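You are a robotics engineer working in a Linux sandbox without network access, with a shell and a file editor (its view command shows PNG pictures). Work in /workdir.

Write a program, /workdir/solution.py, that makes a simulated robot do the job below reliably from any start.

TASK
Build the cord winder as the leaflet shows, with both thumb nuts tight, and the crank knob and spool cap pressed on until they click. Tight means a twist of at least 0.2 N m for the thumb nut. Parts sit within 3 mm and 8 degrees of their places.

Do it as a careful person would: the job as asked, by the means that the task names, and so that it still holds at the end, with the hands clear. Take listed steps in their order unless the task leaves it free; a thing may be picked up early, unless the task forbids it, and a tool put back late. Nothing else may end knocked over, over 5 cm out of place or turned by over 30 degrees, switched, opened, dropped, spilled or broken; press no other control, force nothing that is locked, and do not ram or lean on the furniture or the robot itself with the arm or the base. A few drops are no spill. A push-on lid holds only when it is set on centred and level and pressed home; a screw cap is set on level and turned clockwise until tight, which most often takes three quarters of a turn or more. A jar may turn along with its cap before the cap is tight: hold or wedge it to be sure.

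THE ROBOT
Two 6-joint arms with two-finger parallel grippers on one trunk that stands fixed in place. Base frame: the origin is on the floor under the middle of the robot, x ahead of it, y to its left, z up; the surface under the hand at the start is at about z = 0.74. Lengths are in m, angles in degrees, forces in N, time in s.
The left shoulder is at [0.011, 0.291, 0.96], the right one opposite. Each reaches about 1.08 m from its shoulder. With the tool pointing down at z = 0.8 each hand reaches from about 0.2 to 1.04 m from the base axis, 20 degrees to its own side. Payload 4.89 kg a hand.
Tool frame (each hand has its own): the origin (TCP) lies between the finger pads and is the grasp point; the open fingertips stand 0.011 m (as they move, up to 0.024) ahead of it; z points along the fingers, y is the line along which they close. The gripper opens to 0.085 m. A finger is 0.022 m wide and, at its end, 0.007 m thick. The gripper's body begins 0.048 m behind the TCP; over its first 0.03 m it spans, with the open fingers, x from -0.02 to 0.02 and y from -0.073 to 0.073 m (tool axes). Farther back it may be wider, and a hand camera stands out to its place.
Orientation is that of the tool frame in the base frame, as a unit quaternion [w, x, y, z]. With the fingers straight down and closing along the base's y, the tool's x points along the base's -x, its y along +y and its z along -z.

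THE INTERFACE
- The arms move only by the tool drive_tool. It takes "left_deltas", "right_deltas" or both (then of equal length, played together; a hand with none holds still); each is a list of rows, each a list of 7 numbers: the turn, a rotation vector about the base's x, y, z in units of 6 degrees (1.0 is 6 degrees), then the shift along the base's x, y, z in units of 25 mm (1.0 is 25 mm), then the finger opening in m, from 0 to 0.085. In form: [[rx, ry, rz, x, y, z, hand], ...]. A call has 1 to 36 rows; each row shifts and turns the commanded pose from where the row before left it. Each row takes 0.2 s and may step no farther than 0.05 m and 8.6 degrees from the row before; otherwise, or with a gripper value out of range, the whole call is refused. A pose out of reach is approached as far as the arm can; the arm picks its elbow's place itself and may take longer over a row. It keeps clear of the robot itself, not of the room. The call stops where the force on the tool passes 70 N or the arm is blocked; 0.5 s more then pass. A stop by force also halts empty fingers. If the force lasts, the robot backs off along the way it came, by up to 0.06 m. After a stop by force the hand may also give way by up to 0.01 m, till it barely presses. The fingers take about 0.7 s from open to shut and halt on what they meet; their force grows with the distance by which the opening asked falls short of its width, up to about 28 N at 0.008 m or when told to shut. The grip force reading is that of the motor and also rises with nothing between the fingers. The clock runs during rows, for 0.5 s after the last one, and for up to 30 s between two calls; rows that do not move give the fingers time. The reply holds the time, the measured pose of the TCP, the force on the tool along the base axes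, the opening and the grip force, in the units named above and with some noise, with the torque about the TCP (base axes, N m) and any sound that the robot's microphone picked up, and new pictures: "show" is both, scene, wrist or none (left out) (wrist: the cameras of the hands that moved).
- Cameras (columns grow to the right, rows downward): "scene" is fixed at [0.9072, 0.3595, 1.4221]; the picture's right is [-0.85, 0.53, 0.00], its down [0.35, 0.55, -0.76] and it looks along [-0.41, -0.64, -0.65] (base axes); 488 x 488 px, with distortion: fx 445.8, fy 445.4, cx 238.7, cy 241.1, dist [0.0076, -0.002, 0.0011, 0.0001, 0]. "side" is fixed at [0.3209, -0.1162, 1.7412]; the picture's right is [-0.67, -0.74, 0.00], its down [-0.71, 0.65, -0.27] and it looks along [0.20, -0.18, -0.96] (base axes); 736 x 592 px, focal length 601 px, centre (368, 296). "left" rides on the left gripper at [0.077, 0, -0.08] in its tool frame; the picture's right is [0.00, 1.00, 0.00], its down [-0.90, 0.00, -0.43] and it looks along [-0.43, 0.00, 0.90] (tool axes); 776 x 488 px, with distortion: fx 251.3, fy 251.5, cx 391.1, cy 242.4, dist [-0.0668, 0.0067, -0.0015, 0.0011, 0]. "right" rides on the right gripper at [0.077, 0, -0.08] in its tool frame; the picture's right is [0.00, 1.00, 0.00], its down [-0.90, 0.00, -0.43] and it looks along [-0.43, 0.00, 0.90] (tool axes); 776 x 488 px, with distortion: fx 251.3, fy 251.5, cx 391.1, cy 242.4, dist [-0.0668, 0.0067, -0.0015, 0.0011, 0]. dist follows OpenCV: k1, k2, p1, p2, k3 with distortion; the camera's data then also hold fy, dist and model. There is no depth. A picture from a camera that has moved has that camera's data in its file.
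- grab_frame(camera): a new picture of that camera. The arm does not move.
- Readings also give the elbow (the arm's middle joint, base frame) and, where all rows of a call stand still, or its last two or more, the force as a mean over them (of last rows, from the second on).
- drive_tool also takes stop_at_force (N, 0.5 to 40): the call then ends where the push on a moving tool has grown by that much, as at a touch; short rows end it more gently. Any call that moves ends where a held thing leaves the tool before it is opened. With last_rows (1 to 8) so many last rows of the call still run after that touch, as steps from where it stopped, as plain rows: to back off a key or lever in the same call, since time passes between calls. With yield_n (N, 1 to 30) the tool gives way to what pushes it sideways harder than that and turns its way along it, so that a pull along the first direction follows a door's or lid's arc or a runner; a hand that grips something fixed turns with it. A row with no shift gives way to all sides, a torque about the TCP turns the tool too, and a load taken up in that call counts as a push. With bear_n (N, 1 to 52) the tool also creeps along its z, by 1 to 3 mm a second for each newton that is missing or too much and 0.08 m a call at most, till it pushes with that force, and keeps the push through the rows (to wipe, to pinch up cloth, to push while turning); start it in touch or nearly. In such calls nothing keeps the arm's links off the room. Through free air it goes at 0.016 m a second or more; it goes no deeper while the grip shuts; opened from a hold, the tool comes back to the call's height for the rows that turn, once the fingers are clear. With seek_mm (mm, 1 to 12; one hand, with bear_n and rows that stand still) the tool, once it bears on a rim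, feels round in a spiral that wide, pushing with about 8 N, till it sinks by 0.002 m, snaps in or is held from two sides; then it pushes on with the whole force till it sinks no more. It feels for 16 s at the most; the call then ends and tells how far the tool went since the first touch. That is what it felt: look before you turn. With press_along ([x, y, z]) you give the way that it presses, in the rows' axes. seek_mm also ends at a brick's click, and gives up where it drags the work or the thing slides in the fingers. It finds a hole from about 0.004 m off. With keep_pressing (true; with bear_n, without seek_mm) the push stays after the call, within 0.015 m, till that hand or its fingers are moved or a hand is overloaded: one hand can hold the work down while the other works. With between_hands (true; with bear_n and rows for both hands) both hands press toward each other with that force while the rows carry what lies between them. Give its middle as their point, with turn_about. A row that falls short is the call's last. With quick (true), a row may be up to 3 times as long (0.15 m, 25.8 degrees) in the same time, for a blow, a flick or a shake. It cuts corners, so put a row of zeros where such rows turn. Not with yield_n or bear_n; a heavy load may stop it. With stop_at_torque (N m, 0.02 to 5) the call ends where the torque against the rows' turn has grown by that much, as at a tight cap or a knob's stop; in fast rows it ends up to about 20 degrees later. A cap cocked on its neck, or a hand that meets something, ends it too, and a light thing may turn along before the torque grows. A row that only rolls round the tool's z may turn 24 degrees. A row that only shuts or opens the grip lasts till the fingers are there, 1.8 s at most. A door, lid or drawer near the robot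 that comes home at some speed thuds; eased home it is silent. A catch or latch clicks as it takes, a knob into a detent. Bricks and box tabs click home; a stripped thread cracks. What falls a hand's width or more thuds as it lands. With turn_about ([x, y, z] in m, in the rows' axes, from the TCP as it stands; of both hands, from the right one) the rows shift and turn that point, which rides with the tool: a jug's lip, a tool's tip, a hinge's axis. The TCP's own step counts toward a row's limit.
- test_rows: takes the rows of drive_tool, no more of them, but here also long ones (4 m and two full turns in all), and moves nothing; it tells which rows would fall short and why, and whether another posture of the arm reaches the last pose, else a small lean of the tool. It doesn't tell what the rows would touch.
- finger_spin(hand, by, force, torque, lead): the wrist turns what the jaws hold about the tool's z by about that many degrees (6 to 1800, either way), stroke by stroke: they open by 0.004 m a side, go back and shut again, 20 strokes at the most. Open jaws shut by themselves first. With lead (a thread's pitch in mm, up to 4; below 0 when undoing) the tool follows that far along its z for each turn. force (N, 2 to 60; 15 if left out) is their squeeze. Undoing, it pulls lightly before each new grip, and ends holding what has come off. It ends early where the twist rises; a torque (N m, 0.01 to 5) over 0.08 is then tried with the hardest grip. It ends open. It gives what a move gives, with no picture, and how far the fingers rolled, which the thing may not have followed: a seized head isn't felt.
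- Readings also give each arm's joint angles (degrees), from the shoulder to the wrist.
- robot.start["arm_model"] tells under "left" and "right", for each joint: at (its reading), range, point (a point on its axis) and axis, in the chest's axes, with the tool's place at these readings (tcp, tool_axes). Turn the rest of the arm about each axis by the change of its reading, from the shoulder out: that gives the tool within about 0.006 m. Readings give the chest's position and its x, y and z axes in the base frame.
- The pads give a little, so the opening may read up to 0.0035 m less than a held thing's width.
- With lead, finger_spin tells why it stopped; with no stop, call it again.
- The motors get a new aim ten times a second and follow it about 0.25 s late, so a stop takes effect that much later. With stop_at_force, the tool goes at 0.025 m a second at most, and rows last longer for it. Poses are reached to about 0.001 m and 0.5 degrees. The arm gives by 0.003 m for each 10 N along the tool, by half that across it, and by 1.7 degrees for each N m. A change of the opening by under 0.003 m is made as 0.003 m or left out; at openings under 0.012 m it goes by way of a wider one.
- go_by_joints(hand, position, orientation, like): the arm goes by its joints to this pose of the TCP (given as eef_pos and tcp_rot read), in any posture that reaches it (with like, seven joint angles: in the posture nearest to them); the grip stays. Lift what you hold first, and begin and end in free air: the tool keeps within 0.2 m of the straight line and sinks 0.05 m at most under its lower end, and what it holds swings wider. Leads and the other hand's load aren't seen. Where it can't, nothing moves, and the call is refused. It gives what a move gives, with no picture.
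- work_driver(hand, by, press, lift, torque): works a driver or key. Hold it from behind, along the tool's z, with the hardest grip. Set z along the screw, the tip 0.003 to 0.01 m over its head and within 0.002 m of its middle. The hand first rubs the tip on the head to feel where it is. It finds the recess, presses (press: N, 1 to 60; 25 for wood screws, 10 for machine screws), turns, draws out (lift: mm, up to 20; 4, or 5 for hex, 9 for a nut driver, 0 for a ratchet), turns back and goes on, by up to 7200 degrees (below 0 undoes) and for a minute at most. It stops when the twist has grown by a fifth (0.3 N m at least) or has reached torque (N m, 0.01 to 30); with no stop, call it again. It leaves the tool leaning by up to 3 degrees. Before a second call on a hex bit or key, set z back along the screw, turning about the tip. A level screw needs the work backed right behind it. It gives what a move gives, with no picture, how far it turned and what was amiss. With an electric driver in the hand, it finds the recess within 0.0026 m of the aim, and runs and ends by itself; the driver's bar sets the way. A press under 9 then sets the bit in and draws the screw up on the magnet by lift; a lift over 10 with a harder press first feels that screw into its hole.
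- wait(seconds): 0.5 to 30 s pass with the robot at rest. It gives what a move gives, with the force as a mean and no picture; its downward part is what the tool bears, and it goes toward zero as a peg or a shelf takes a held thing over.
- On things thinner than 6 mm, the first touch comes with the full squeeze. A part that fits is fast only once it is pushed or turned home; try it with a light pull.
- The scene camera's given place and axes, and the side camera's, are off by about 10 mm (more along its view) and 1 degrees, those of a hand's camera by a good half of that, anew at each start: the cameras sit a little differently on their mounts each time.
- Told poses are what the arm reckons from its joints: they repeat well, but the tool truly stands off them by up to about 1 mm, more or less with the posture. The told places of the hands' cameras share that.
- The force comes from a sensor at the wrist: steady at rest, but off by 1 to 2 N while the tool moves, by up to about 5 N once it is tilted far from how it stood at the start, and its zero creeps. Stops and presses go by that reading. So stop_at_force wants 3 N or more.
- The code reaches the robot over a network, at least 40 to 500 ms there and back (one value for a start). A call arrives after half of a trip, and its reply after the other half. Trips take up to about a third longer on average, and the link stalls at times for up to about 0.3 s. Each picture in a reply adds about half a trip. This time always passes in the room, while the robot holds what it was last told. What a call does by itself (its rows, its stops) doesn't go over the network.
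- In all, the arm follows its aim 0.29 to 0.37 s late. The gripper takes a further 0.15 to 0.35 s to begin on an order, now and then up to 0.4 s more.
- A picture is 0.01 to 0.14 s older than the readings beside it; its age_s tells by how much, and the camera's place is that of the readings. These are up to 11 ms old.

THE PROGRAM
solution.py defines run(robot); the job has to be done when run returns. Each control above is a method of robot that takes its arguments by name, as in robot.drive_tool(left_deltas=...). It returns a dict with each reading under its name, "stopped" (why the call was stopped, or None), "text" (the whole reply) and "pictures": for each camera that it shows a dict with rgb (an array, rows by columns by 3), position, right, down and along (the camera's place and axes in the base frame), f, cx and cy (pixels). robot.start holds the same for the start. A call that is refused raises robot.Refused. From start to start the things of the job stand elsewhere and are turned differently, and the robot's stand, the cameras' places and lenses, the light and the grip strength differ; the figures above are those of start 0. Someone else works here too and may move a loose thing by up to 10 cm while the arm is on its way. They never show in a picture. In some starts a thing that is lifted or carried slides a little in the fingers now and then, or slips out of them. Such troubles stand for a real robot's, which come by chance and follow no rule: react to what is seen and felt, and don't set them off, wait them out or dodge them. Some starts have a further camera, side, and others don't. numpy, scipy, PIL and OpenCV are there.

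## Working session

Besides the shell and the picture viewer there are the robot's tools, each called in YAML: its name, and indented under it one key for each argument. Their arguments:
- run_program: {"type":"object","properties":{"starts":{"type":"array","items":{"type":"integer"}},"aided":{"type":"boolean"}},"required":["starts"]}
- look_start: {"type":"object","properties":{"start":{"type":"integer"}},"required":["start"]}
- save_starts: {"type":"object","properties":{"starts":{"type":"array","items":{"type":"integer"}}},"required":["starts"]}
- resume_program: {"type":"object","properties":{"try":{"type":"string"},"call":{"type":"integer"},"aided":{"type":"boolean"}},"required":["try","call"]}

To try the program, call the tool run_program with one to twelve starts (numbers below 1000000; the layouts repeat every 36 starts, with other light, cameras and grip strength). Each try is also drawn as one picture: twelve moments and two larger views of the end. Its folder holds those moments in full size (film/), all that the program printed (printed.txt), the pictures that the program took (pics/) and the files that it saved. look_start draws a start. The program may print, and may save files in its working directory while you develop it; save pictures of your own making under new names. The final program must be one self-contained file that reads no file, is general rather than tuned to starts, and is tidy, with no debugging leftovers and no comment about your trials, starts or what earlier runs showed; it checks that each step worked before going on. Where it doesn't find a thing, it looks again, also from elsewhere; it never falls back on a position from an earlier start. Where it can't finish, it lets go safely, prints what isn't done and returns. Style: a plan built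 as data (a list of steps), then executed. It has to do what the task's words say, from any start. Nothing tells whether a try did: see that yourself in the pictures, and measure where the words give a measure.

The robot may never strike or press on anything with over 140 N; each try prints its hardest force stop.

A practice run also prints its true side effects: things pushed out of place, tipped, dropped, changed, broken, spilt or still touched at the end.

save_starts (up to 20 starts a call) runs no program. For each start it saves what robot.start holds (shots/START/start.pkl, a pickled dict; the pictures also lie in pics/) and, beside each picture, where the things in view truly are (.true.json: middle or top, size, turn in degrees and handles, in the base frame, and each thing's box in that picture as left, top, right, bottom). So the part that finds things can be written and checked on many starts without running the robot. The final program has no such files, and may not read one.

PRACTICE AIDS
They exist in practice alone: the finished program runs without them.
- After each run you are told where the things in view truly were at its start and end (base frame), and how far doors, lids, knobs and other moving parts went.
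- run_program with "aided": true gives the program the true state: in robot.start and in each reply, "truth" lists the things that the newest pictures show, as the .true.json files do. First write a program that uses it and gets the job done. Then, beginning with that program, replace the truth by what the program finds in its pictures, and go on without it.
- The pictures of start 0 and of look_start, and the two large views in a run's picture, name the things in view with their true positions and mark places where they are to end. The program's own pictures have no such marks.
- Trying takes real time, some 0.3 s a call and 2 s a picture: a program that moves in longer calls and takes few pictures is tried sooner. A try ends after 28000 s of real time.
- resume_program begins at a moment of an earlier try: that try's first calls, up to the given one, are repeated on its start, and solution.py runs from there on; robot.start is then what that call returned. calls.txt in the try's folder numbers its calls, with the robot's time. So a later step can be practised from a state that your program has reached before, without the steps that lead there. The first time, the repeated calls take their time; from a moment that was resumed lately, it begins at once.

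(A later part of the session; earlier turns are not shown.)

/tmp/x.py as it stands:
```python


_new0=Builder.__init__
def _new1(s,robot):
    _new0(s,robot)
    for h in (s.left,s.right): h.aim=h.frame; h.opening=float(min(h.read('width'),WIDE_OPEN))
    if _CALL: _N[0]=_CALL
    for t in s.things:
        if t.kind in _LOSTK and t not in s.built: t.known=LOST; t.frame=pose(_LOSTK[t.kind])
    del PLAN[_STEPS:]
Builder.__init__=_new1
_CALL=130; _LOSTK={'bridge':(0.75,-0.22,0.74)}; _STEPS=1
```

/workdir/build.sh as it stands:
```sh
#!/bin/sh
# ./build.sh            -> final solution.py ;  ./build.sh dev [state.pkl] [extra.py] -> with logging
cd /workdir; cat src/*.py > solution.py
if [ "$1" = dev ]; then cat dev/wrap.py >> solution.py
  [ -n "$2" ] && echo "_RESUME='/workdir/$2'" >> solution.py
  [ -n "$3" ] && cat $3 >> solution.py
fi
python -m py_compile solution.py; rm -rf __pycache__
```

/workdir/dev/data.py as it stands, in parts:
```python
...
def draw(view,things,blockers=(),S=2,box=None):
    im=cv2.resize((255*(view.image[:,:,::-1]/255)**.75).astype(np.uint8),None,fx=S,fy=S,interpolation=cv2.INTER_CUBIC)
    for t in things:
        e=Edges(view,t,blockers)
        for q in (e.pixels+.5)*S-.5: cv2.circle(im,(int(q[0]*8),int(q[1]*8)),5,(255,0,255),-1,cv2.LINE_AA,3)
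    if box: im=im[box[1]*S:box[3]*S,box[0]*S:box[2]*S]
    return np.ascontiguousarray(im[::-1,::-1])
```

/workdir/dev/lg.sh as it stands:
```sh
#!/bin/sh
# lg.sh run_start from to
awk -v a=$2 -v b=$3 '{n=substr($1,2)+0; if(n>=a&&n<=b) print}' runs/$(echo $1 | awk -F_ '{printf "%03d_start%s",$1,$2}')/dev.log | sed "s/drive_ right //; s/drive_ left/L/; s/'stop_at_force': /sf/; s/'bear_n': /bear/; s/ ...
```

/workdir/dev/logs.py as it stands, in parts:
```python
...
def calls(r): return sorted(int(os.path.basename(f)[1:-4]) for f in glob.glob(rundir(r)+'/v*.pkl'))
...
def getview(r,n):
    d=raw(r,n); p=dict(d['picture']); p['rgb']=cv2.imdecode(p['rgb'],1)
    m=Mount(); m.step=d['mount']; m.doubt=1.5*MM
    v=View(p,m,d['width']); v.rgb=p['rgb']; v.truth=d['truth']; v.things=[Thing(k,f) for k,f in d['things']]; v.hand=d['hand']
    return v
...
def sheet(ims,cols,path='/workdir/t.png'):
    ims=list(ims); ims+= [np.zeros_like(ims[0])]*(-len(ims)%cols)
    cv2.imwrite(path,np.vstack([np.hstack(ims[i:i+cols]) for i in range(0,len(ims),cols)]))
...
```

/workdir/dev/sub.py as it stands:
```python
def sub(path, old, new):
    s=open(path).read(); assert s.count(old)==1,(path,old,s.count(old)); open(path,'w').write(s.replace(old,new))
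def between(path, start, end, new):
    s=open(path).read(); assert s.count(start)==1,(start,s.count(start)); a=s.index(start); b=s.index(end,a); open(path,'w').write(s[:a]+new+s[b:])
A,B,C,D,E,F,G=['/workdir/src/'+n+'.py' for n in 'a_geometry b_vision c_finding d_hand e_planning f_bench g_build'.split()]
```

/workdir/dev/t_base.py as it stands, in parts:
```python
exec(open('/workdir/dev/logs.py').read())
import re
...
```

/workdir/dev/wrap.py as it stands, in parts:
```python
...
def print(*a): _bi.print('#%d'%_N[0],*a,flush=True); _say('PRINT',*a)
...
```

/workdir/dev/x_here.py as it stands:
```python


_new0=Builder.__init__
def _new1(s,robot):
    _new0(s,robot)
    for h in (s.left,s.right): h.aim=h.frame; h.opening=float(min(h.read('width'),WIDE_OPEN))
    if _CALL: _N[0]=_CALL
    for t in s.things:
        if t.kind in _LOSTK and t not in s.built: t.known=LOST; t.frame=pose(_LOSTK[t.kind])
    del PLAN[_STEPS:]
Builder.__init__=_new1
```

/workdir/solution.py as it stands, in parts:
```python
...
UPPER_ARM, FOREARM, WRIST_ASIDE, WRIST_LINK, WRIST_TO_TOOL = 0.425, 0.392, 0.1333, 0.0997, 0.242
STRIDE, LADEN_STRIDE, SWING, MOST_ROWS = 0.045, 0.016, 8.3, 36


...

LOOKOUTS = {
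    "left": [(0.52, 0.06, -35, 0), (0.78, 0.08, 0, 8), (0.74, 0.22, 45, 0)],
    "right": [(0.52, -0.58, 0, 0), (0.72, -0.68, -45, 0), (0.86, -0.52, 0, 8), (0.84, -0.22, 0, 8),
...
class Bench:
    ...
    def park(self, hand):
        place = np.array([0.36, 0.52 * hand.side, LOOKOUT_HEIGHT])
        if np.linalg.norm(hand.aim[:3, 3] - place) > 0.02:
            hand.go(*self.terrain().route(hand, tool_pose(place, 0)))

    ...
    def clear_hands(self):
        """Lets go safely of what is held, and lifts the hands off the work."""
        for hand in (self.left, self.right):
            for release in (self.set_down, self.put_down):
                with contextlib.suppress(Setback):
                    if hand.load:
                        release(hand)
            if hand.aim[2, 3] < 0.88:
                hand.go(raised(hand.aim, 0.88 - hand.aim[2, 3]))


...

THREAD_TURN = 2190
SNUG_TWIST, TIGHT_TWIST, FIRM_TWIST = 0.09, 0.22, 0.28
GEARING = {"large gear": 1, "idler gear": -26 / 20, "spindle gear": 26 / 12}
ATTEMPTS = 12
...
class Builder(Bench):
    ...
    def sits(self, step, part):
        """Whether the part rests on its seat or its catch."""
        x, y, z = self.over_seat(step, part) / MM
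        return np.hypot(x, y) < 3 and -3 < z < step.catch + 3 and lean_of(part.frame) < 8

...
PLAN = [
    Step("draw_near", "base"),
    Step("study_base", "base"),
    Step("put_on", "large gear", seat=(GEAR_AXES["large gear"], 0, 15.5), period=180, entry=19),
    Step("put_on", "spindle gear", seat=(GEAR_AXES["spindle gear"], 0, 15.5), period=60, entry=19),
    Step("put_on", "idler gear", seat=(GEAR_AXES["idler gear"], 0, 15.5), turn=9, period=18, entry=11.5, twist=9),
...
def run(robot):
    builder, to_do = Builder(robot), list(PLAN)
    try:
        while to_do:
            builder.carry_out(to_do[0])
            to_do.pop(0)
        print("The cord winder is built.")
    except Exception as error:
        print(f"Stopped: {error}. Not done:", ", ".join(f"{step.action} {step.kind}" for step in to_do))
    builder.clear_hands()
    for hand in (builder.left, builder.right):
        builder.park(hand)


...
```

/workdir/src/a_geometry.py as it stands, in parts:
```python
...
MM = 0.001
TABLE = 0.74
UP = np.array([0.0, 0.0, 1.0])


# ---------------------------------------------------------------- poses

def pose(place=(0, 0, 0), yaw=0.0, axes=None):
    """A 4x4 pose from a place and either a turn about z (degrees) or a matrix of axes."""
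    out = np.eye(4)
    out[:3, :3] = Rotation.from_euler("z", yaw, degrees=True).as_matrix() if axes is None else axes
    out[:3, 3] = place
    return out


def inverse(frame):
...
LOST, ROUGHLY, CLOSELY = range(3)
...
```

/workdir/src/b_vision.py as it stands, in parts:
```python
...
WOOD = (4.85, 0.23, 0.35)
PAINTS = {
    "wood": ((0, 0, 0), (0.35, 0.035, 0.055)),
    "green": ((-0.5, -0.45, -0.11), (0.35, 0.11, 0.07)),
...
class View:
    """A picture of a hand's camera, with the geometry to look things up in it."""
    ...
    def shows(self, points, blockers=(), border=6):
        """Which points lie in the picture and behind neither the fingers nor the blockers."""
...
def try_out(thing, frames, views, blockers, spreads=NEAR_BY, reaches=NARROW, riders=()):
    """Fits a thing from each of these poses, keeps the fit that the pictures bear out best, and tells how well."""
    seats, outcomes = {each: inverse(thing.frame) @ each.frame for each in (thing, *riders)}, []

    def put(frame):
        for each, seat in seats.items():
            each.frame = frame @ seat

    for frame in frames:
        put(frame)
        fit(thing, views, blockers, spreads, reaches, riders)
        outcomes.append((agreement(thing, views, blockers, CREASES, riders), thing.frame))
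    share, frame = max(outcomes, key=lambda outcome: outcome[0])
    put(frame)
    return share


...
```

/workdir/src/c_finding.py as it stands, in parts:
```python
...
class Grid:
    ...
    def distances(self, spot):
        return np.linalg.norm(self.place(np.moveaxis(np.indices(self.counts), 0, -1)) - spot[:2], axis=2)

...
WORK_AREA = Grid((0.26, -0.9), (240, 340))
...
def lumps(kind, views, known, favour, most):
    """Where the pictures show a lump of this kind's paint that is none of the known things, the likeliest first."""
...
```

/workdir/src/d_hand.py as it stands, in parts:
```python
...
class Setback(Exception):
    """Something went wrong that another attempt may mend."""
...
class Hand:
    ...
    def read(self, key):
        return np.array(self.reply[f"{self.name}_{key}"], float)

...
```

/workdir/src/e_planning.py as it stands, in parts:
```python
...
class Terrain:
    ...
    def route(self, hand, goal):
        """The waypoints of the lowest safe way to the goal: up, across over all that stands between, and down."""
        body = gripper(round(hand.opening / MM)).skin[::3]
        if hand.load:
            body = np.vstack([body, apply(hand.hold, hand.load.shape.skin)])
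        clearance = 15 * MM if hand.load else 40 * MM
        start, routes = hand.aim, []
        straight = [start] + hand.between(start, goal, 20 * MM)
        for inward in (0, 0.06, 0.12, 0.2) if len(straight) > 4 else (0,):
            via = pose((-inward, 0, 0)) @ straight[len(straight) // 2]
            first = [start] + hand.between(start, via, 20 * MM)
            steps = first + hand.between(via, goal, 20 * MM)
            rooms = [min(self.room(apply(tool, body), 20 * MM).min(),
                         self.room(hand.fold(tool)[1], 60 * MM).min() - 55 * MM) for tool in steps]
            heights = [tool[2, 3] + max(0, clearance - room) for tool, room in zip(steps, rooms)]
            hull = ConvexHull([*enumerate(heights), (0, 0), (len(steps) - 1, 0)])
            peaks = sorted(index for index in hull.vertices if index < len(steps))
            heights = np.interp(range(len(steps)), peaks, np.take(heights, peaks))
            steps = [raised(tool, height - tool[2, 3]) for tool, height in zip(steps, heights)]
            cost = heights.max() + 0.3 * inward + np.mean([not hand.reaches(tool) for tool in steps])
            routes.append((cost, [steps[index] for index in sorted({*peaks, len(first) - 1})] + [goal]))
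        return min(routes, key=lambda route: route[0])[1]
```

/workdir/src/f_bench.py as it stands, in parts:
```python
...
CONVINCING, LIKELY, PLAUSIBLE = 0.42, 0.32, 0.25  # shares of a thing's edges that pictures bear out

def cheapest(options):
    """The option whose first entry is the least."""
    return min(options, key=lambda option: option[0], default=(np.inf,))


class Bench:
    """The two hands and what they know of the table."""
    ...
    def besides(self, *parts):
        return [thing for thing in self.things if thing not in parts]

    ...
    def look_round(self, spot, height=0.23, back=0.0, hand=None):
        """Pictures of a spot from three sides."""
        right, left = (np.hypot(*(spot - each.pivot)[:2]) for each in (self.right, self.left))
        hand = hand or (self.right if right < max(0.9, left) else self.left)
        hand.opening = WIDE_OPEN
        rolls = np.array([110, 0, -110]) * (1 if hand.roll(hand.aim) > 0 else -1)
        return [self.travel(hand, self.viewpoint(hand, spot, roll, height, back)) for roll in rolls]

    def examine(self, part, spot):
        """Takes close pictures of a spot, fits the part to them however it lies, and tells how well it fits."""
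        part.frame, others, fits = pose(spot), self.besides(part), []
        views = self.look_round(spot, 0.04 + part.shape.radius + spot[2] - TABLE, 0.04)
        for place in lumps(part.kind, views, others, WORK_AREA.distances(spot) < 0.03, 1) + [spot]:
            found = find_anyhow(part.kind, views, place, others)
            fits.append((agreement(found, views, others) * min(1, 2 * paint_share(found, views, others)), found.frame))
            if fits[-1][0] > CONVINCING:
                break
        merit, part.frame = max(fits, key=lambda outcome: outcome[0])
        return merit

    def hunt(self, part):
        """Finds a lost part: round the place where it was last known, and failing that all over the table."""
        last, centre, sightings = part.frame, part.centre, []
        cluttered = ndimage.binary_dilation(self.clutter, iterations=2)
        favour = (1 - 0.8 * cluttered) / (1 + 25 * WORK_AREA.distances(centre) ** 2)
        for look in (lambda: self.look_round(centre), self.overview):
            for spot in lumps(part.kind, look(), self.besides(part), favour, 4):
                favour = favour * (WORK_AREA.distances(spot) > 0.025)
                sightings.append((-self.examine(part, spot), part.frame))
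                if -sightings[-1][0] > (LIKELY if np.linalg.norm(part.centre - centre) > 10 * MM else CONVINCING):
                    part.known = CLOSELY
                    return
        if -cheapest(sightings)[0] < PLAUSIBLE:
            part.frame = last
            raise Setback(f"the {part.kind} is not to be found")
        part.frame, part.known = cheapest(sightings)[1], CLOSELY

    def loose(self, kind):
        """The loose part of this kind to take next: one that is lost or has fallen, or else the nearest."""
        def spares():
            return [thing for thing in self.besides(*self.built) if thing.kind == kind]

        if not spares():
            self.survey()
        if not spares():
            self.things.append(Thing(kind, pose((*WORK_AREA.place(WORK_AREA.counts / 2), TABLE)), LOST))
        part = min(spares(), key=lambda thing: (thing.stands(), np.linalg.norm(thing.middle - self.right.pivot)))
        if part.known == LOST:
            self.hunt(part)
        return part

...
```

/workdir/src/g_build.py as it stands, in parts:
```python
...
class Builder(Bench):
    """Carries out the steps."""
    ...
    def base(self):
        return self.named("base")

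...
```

```bash
cd /workdir && cat > /tmp/e.py <<'EOF'
exec(open('dev/sub.py').read())
sub(F,'''def cheapest(options):
    """The option whose first entry is the least."""
    return min(options, key=lambda option: option[0], default=(np.inf,))


''','')
sub(A,'''UP = np.array([0.0, 0.0, 1.0])

''','''UP = np.array([0.0, 0.0, 1.0])


def cheapest(options):
    """The option whose first entry, its cost, is the least."""
    return min(options, key=lambda option: option[0], default=(np.inf, None))


def likeliest(fits):
    """The fit whose first entry, its merit, is the greatest."""
    return max(fits, key=lambda entry: entry[0], default=(0, None))

''')
sub(F,'''max(fits, key=lambda outcome: outcome[0])''','likeliest(fits)')
sub('src/b_vision.py','''max(outcomes, key=lambda outcome: outcome[0])''','likeliest(outcomes)')
sub('src/e_planning.py','''min(routes, key=lambda route: route[0])[1]''','cheapest(routes)[1]')
between(F,'''        last, centre, sightings = part.frame''','''    def loose(self, kind):''','''        last, centre, fits = part.frame, part.centre, []
        cluttered = ndimage.binary_dilation(self.clutter, iterations=2)
        favour = (1 - 0.8 * cluttered) / (1 + 25 * WORK_AREA.distances(centre) ** 2)
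        for look in (lambda: self.look_round(centre), self.overview):
            for spot in lumps(part.kind, look(), self.besides(part), favour, 4):
                favour = favour * (WORK_AREA.distances(spot) > 0.025)
                fits.append((self.examine(part, spot), part.frame))
                if fits[-1][0] > (LIKELY if np.linalg.norm(part.centre - centre) > 10 * MM else CONVINCING):
                    part.known = CLOSELY
                    return
        merit, frame = likeliest(fits)
        if merit < PLAUSIBLE:
            part.frame = last
            raise Setback(f"the {part.kind} is not to be found")
        part.frame, part.known = frame, CLOSELY

''')
EOF
python /tmp/e.py; awk 'length>120' src/*.py; cp dev/x_here.py /tmp/x.py && cat >> /tmp/x.py <<'EOF'
_CALL=73; _LOSTK={'spindle gear':(0.605,-0.11,0.74)}; _STEPS=99
_new2=Builder.__init__
def _new3(s,robot):
    _new2(s,robot); s.base.known=LOST
Builder.__init__=_new3
EOF
./build.sh dev runs/023_start27/state54.pkl /tmp/x.py
```

```text
(no output)
```

resume_program:
  try: "023_start27"
  call: 73
  aided: true

```text
start 27: the program ran to its end; ended at 1423 s after 334 calls; force stops 0; side effects: none; picture: runs/026_start27/film.png
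truly, at the start (base frame, m): winder base middle [0.696, -0.326, 0.764], turned 89.0 degrees; large gear middle [0.574, 0.06, 0.758], turned 103.0 degrees; idler gear middle [0.718, -0.025, 0.745], turned 85.0 degrees; spindle gear middle [0.548, -0.08, 0.778], turned 29.0 degrees; gear bridge middle [0.492, -0.224, 0.745], turned -89.0 degrees; crank middle [0.547, -0.573, 0.755], turned -9.0 degrees; empty spool middle [0.481, -0.491, 0.76], turned 147.0 degrees; cord guide middle [0.803, -0.536, 0.766], turned -115.0 degrees; thumb nut middle [0.698, -0.123, 0.747], turned -50.0 degrees; thumb nut middle [0.781, -0.344, 0.747], turned -93.0 degrees; crank knob middle [0.554, -0.181, 0.754], turned -35.0 degrees; spool cap middle [0.538, -0.412, 0.747], turned 74.0 degrees
truly, at the end (base frame, m): winder base middle [0.649, -0.213, 0.764], turned 98.0 degrees; large gear middle [0.656, -0.26, 0.774], turned 44.0 degrees; idler gear middle [0.649, -0.213, 0.76], turned 35.0 degrees; spindle gear middle [0.644, -0.181, 0.793], turned -77.0 degrees; gear bridge middle [0.652, -0.231, 0.772], turned 98.0 degrees; crank middle [0.66, -0.276, 0.794], turned -79.0 degrees; empty spool middle [0.644, -0.181, 0.799], turned 166.0 degrees; cord guide middle [0.633, -0.099, 0.78], turned -82.0 degrees; thumb nut middle [0.665, -0.323, 0.784], turned -9.0 degrees; thumb nut middle [0.638, -0.137, 0.784], turned -28.0 degrees; crank knob middle [0.663, -0.296, 0.806], turned -45.0 degrees; spool cap middle [0.644, -0.181, 0.828], turned 108.0 degrees; nest plate middle [0.578, 0.605, 0.747], turned -92.0 degrees; green lock plunger middle [0.605, 0.415, 0.756], turned -84.0 degrees; blue lock plunger middle [0.625, 0.345, 0.756], turned -108.0 degrees; white lock plunger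 middle [0.685, 0.415, 0.756], turned -80.0 degrees
#108 Setback: the spindle gear is not where it was.
#163 Setback: the bridge does not find its seat.
#173 Setback: the bridge is not where it was.
#201 Setback: the thumb nut is not where it was.
#405 The cord winder is built.
```

```bash
cd /workdir && sh dev/lg.sh 26_27 73 215 140 | grep -v "hold True\|grasp "
```

```text
#73 t0 STEP put_on spindle gear cpu 0 rss 86
#77 t334 base [112.8 49.6 9.7] 0.56
#83 t361 examined spindle gear [ 662. -206. 764.] -> [ 676. -224.4 763.5] lean 99 agr 0.55 true[-1. 0.4 -0.5] tilt 100
#84 t383 recognise spindle gear [ 0.1 0.2 -0. ] 0.60
#85 t386 recognise spindle gear [-0.1 -0.2 0. ] 0.56
#86 t390 {sf6} [ 664.6 -202.4 787.8] F [-0.5 1.7 0.7] w50.8 
#87 t392 held spindle gear w26.7 [-0.5 1.1 -1. 0.6 -0.5 -0.1] 0.46
#90 t403 {sf3} [ 666.4 -416.5 766.3] F [ 0.9 -1.3 1.5] w26.7 row 9: force 
#92 t406 put down spindle gear [ 679.6 -439.3 777.8] lean 0 known 0
#98 t433 examined spindle gear [ 706. -454. 746.] -> [ 715.4 -471.5 749. ] lean 100 agr 0.43 true[-0.4 0.5 0. ] tilt 100
#99 t455 recognise spindle gear [0. 0.2 0. ] 0.53
#100 t458 recognise spindle gear [0. 0. 0.] 0.57
#101 t462 {sf6} [ 705.5 -456.9 766.6] F [-1.1 2.9 0.5] w51.2 
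#102 t464 held spindle gear w27.6 [-0.3 -0.2 -2.3 -0.3 -0.2 -0.2] 0.42
#105 t474 {sf3} [ 712.6 -455.4 764.1] F [ 0.9 -0.1 1. ] w27.6 row 9: force 
#107 t477 put down spindle gear [ 709.9 -470.7 777.8] lean 0 known 1
#108 t481 recognise spindle gear SETBACK [-1.7 -0.7 27.4] 0.24
#108 t481 PRINT Setback: the spindle gear is not where it was.
#112 t496 base [ 0.1 -0.1 0. ] 0.62
#118 t523 examined spindle gear [ 710. -466. 746.] -> [ 711.9 -465.4 777.8] lean 0 agr 0.50 true[-0.9 0.4 0.2] tilt 0
#119 t544 recognise spindle gear [-0.1 0.2 0.1] 0.35
#120 t546 recognise spindle gear [-0.3 0. -0.3] 0.38
#121 t551 {sf6} [ 711.3 -465.7 775.4] F [-0.1 0.2 0.4] w40.0 
#122 t552 held spindle gear w15.5 [-0.2 0.1 -0.1 -0.1 -0.2 -1.1] 0.49
#123 t559 base [-0.1 -0. 0. ] 0.58
#124 t561 base [-0.2 0. 0. ] 0.57
#126 t567 {sf4} [ 645.4 -180.8 790.9] F [0.1 0.3 0.8] w15.5 row 15: force 
#127 t568 {bear4} [ 645.4 -180.8 790.9] F [-0.3 0.1 3.4] w15.5 
#127 t568 lowered [-0.3 0.2 -0.2 -0.1 0.3 0.3]
#130 t573 base [-0.1 -0. -0.1] 0.57
#130 t573 confirmed spindle gear 0.37 [-0. 0.9 2.2] yaw 0.6
#130 t573 STEP put_on idler gear cpu 67 rss 135
#132 t578 recognise idler gear [-0.1 -0.7 0.6] 0.51
#133 t581 recognise idler gear [ 0.4 -0.1 -0.1] 0.57
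#134 t586 {sf6} [719.6 -25.4 762.7] F [0. 0.7 1. ] w67.2 
#135 t588 held idler gear w43.3 [-0.1 0.1 0.8 -0.1 -0.2 0.1] 0.50
#136 t594 base [-0.6 0.1 -0.1] 0.63
#137 t597 base [-0.6 -0. -0.1] 0.63
#140 t602 {sf4} [ 650.6 -214.2 786.4] F [-0.5 0. 0.2] w43.3 row 6: force 
#141 t606 {bear4} [ 650.5 -214.2 778.1] F [-1.4 0. 5.7] w43.3 
#141 t606 wiggle 0.5 3 sank 8.3
#142 t607 {sf4} [ 650.4 -214.1 778.1] F [-0.7 0.3 2. ] w43.3 row 3: force 
#143 t609 {bear4} [ 650.5 -214.1 778.1] F [-1.6 -0.2 5.4] w43.3 
#143 t609 lowered [ 0.3 -0.1 -0. 0.1 0.2 -0.1]
#146 t614 base [-0.1 0.2 -0.1] 0.62
#146 t614 confirmed idler gear 0.60 [0.1 0.4 2.7] yaw -153.5
#146 t614 STEP put_on bridge cpu 69 rss 136
#148 t619 recognise bridge [ 0.2 -0.5 -0.1] 0.85
#149 t622 recognise bridge [-0.2 0. -0. ] 0.85
#150 t626 {sf6} [ 492.7 -224.5 764.6] F [-0.7 0.4 1.3] w56.0 
#151 t628 held bridge w32.1 [-1. 0.1 -0.3 0.2 0. 0.2] 0.44
#152 t635 base [-0.7 0.5 0.1] 0.78
#153 t637 base [-0.4 0.1 -0.1] 0.78
#156 t645 {sf4} [ 652.4 -228.4 816.8] F [-0.6 0.1 1.3] w32.1 row 24: force 
#157 t650 {bear4} [ 652.5 -228.9 816.9] F [0.6 0.7 3.5] w32.1 
#157 t650 wiggle 0.5 0 sank -0.1
#158 t651 {sf4} [ 652.5 -228.8 816.8] F [-0.5 0. 1.8] w32.1 row 3: force 
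#159 t655 {bear4} [ 652.1 -228.7 816.9] F [-0.2 -0.1 0.9] w32.1 
#159 t655 wiggle 1.1 1 sank -0.1
#160 t657 {sf4} [ 652.4 -228.7 816.8] F [-0.5 0.3 1.3] w32.1 row 3: force 
#161 t661 {bear4} [ 652.2 -228.6 816.9] F [-0.6 -0.6 1. ] w32.1 
#161 t661 wiggle 1.7 2 sank -0.1
#162 t662 {sf4} [ 652.1 -229. 816.8] F [-0.8 -0.1 1.5] w32.1 row 3: force 
#163 t667 {bear4} [ 652.7 -228.9 816.8] F [-0.2 -0.2 3.4] w32.1 
#163 t667 wiggle 2.3 2 sank -0.0
#163 t667 PRINT Setback: the bridge does not find its seat.
#166 t676 {sf3} [ 529.8 -288.9 765. ] F [-0.6 0.7 -0.2] w32.1 row 9: force 
#168 t680 put down bridge [ 530.3 -289.8 745. ] lean 0 known 1
#172 t694 base [-0.1 0. -0. ] 0.60
#173 t699 recognise bridge SETBACK [-8.2 0.2 -0.2] 0.36
#173 t699 PRINT Setback: the bridge is not where it was.
#177 t714 base [0.1 0.1 0. ] 0.59
#183 t740 examined bridge [ 534. -298. 746.] -> [ 573.7 -364. 745. ] lean 0 agr 0.70 true[-0.7 -0. 0. ] tilt 0
#184 t764 recognise bridge [-0.1 -0.2 -0.1] 0.97
#185 t767 recognise bridge [0.1 0.3 0. ] 0.96
#186 t771 {sf6} [ 573.9 -364.3 764.1] F [-0.4 0.8 0.9] w56.4 
#187 t773 held bridge w32.1 [ 1.2 0.1 0.3 -0.1 0. -0.1] 0.90
#188 t778 base [-0.7 -0.1 -0.1] 0.75
#189 t780 base [-0.8 0. -0.1] 0.76
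#191 t788 {sf4} [ 652.8 -232.4 813.3] F [-0.5 0.8 1. ] w32.1 row 26: force 
#192 t792 {bear4} [ 652.8 -230.6 804.6] F [-1.7 3. -0.4] w32.1 
#192 t792 wiggle 0.5 0 sank 8.7
#193 t794 {sf4} [ 652.6 -230.8 800.1] F [-1.6 1.5 -1.9] w32.1 row 5: force 
#194 t798 {bear4} [ 652.9 -230.9 791.8] F [-1. 4.5 0. ] w32.1 
#194 t798 wiggle 0.5 0 sank 8.3
#195 t799 {sf4} [ 652.9 -230.9 791.5] F [-1.2 1.1 -1.5] w32.1 row 2: force 
#196 t801 {bear4} [ 652.6 -230.8 791.3] F [-0.3 4.9 1.8] w32.1 
#196 t801 lowered [ 0.6 0.3 -0.2 -0.1 -0. 0. ]
#199 t806 base [-0.7 -0.2 -0.2] 0.63
#199 t806 confirmed bridge 0.95 [-0.1 -0.4 0.7] yaw 0.1
#199 t806 STEP screw_on thumb nut cpu 98 rss 137
#200 t808 arc [ 58.4 -261.6]
#201 t815 recognise thumb nut SETBACK [-4.8 2.7 0. ] 0.07
#201 t815 PRINT Setback: the thumb nut is not where it was.
#205 t832 base [-0.4 0. -0.1] 0.71
#205 t832 arc [ 58.3 -261.7]
#211 t859 examined thumb nut [694. -90. 746.] -> [692.5 -82.1 747.6] lean 0 agr 0.44 true[-0.5 0.1 -0.6] tilt 0
#212 t877 recognise thumb nut [-0.3 0.6 0. ] 0.43
#213 t880 recognise thumb nut [-0.2 0. 0. ] 0.49
#214 t884 {sf6} [693. -83.4 765.7] F [-0.9 1.1 1. ] w49.1 
#215 t886 held thumb nut w25.2 [-1.1 0.6 0.5 -0.1 -0.1 -0.1] 0.43
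```

```bash
cd /workdir && export OMP_NUM_THREADS=1 OPENBLAS_NUM_THREADS=1 && cat > /tmp/a.py <<'EOF'
exec(open('/workdir/dev/logs.py').read())
import collections
Z=collections.defaultdict(list); H=collections.defaultdict(list); Lw=collections.defaultdict(list)
for d in glob.glob('runs/02[1-6]_*/dev.log'):
    L=open(d).read()
    for m in re.finditer(r'confirmed (?:SETBACK)? ([a-z ]+) ([\d.]+) \[(.*?)\]',L): Z[m.group(1)].append(np.r_[np.array(m.group(3).split(),float),float(m.group(2))])
    for m in re.finditer(r'held ([a-z ]+) w.*\] ([\d.]+)',L): H[m.group(1)].append(float(m.group(2)))
for k,v in Z.items():
    v=np.array(v); print(k,len(v),'z',np.percentile(v[:,2],[0,10,50,90,100]),'xy max %.1f'%np.hypot(v[:,0],v[:,1]).max(),'share',np.percentile(v[:,3]*100,[0,10,50]))
for k,v in H.items(): print('held',k,len(v),np.percentile(np.array(v)*100,[0,5,20,50,90]))
ims=[]
for n in (149,151,152,153):
    v=getview('26_27',n); cs=calls('26_27'); nx=getview('26_27',cs[cs.index(n)+1])
    t=[t for t in v.things if t.kind=='bridge'][0]
    print(n,[(x['centre'],x['yaw'],x['tilt']) for x in v.truth if x['name']=='gear bridge'],v.tool[:3,3]*1000)
    im=draw(v,[t] if n<152 else [],(),1,(190,40,590,488)); ims.append(cv2.resize(im,(320,358)))
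sheet(ims,4)
EOF
python /tmp/a.py
```

```text
large gear 36 z [0.2 0.5 1.  1.8 2.3] xy max 1.9 share [56. 59. 66.]
spindle gear 35 z [0.3 0.6 1.  1.8 2.2] xy max 1.3 share [37. 42. 50.]
idler gear 32 z [0.2 0.4 1.4 2.1 2.9] xy max 1.1 share [57.  65.3 74. ]
bridge 32 z [-0.9 -0.8 -0.1  0.6  0.8] xy max 0.9 share [82.  84.1 96. ]
crank 29 z [-0.1  0.5  1.   1.6  1.9] xy max 1.3 share [52.  58.4 71. ]
spool 29 z [0.1 0.4 0.9 1.3 1.7] xy max 1.2 share [46.  50.8 59. ]
cord guide 28 z [-0.8 -0.7  0.6  1.5  3.1] xy max 1.7 share [55.  58.7 69.5]
held large gear 66 [30.  40.2 45.  51.5 58. ]
held spindle gear 61 [20. 38. 43. 49. 61.]
held idler gear 55 [29.  40.4 50.  55.  64.2]
held bridge 51 [44.  74.5 79.  85.  90. ]
held thumb nut 105 [31.  41.2 47.8 54.  60. ]
held crank 49 [32.  40.4 47.  55.  64.8]
held crank knob 49 [37.  41.  47.6 59.  69.4]
held spool 44 [26.  37.1 42.  52.5 60.7]
held spool cap 49 [36.  40.4 47.  52.  62. ]
held cord guide 39 [37.  41.  47.  53.  67.8]
held base 1 [27. 27. 27. 27. 27.]
149 [([0.492, -0.224, 0.745], -89.0, 0)] [ 492.5 -224.3  814.9]
151 [([0.49, -0.138, 0.745], -89.0, 0)] [ 492.4 -224.3  765.1]
152 [([0.666, -0.314, 0.866], 98.0, 0)] [ 654.3 -229.9  886.4]
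153 [([0.664, -0.314, 0.843], 98.0, 0)] [ 652.  -229.6  863.1]
```

View /workdir/t.png

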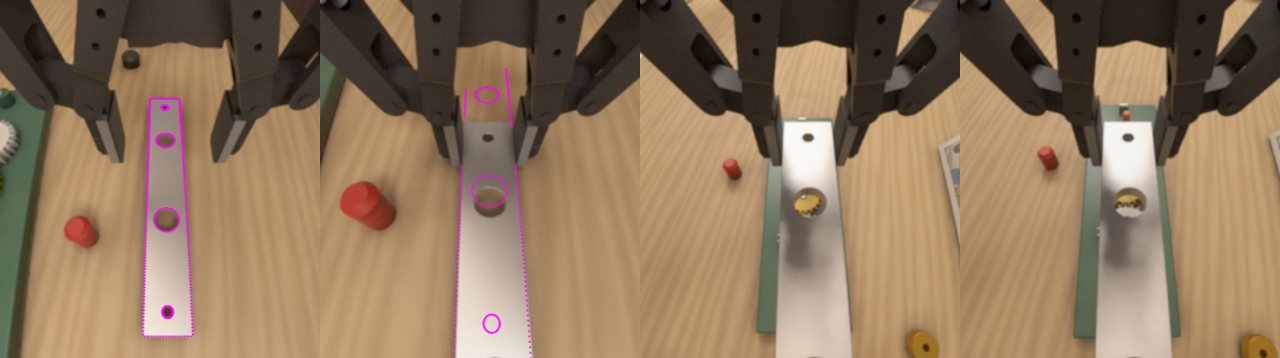

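```bash
cd /workdir && cat > /tmp/e.py <<'EOF'
exec(open('dev/sub.py').read())
s=open(A).read()
open(A,'w').write('''"""Builds the cord winder as its leaflet shows.

The hand cameras find each part by fitting a model of its edges to the pictures. PLAN, at the end of this file, lists
the leaflet's steps; each is checked by touch, sound or sight, and tried again after a setback.
"""
'''+s)
sub(G,'''THREAD_TURN = 2190
SNUG_TWIST, TIGHT_TWIST, FIRM_TWIST = 0.09, 0.22, 0.28
''','''THREAD_TURN = 2190  # degrees that take a nut from the top of its stud down to the bridge
SNUG_TWIST, TIGHT_TWIST, FIRM_TWIST = 0.09, 0.22, 0.28  # N m
''')
sub(G,'''-3 < z < step.catch + 3 and''','''-3 < z < step.catch + 4 and''')
sub(G,'''    builder.clear_hands()
    for hand in (builder.left, builder.right):
        builder.park(hand)
''','''    with contextlib.suppress(Setback):
        builder.clear_hands()
        builder.park(builder.left)
        builder.park(builder.right)
''')
sub(F,'''LOOKOUTS = {
''','''# The poses from which each hand looks over the table: x, y, yaw and pitch.
LOOKOUTS = {
''')
sub('src/b_vision.py','''PAINTS = {
''','''# The tone of each paint against the table (see View.tone), and how far it scatters.
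PAINTS = {
''')
sub(D,'''STRIDE, LADEN_STRIDE, SWING, MOST_ROWS = 0.045, 0.016, 8.3, 36
''','''STRIDE, LADEN_STRIDE, SWING, MOST_ROWS = 0.045, 0.016, 8.3, 36  # m, m and degrees a row; rows a call
''')
EOF
python /tmp/e.py; awk 'length>120' src/*.py; ./build.sh; python -m pyflakes solution.py 2>&1 | head; python - <<'EOF'
import ast,re
s=open('/workdir/solution.py').read(); t=ast.parse(s)
names=set()
for n in ast.walk(t):
    if isinstance(n,(ast.FunctionDef,ast.ClassDef)): names.add(n.name)
for n in t.body:
    if isinstance(n,ast.Assign):
        for x in ast.walk(n.targets[0]):
            if isinstance(x,ast.Name): names.add(x.id)
print('used once:',[n for n in names if len(re.findall(r'\b'+n+r'\b',s))<2])
print([l for l in s.split('\n') if re.search(r'open\(|pickle|truth|debug|run \d|start \d|os\.',l)])
print(len(s.split('\n')),'lines')
EOF
grep -n "#" solution.py | grep -v "^[0-9]*:# ---"; head -20 solution.py
```

```text
python3.13: No module named pyflakes
used once: ['run']
[]
1813 lines
332:# The tone of each paint against the table (see View.tone), and how far it scatters.
837:STRIDE, LADEN_STRIDE, SWING, MOST_ROWS = 0.045, 0.016, 8.3, 36  # m, m and degrees a row; rows a call
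998:    turns: tuple = range(0, 360, 10)    # the tool's turns about the axis
999:    axis: np.ndarray = pose()           # the frame, in the part's own, whose z is that axis
1002:# A part is built in with its first grip; the others serve to move it or to stand it up.
1154:# The poses from which each hand looks over the table: x, y, yaw and pitch.
1163:CONVINCING, LIKELY, PLAUSIBLE = 0.42, 0.32, 0.25  # shares of a thing's edges that pictures bear out
1457:THREAD_TURN = 2190  # degrees that take a nut from the top of its stud down to the bridge
1458:SNUG_TWIST, TIGHT_TWIST, FIRM_TWIST = 0.09, 0.22, 0.28  # N m
1471:    on: str = "base"        # the part in whose frame the seat is given
1473:    turn: float = 0         # the part's turn on its seat
1474:    period: float = 10      # turned by this much, it fits just as well
1475:    entry: float = 0        # how far above its seat it first meets what it goes on
1476:    catch: float = 0        # how far above its seat it rests until it is pressed or screwed home
1477:    twist: float = 0        # how far to twist it to and fro if it hangs
1478:    facing: float = None    # the heading on the base to which it is then turned
1479:    sag: float = 0          # how far it tips once it is let go
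1485:    stand = None  # where the base was found to stand; each fit to a single picture starts from there
1781:# The crank is left over the bridge, which bears it while the knob is pressed on and keeps it from sagging.
"""Builds the cord winder as its leaflet shows.

The hand cameras find each part by fitting a model of its edges to the pictures. PLAN, at the end of this file, lists
the leaflet's steps; each is checked by touch, sound or sight, and tried again after a setback.
"""
import contextlib
import functools
import re
from typing import NamedTuple

import cv2
import numpy as np
from scipy import ndimage
from scipy.spatial import ConvexHull
from scipy.spatial.transform import Rotation

MM = 0.001
TABLE = 0.74
UP = np.array([0.0, 0.0, 1.0])
```

```bash
cd /workdir && mkdir -p bak/src_027 && cp src/*.py solution.py bak/src_027/ && md5sum solution.py && rm -rf runs/021_* runs/01[0-9]_*/pics 2>/dev/null; du -sh runs
```

```text
89d36b52468213358e338328e8601d94  solution.py
6.2G	runs
```

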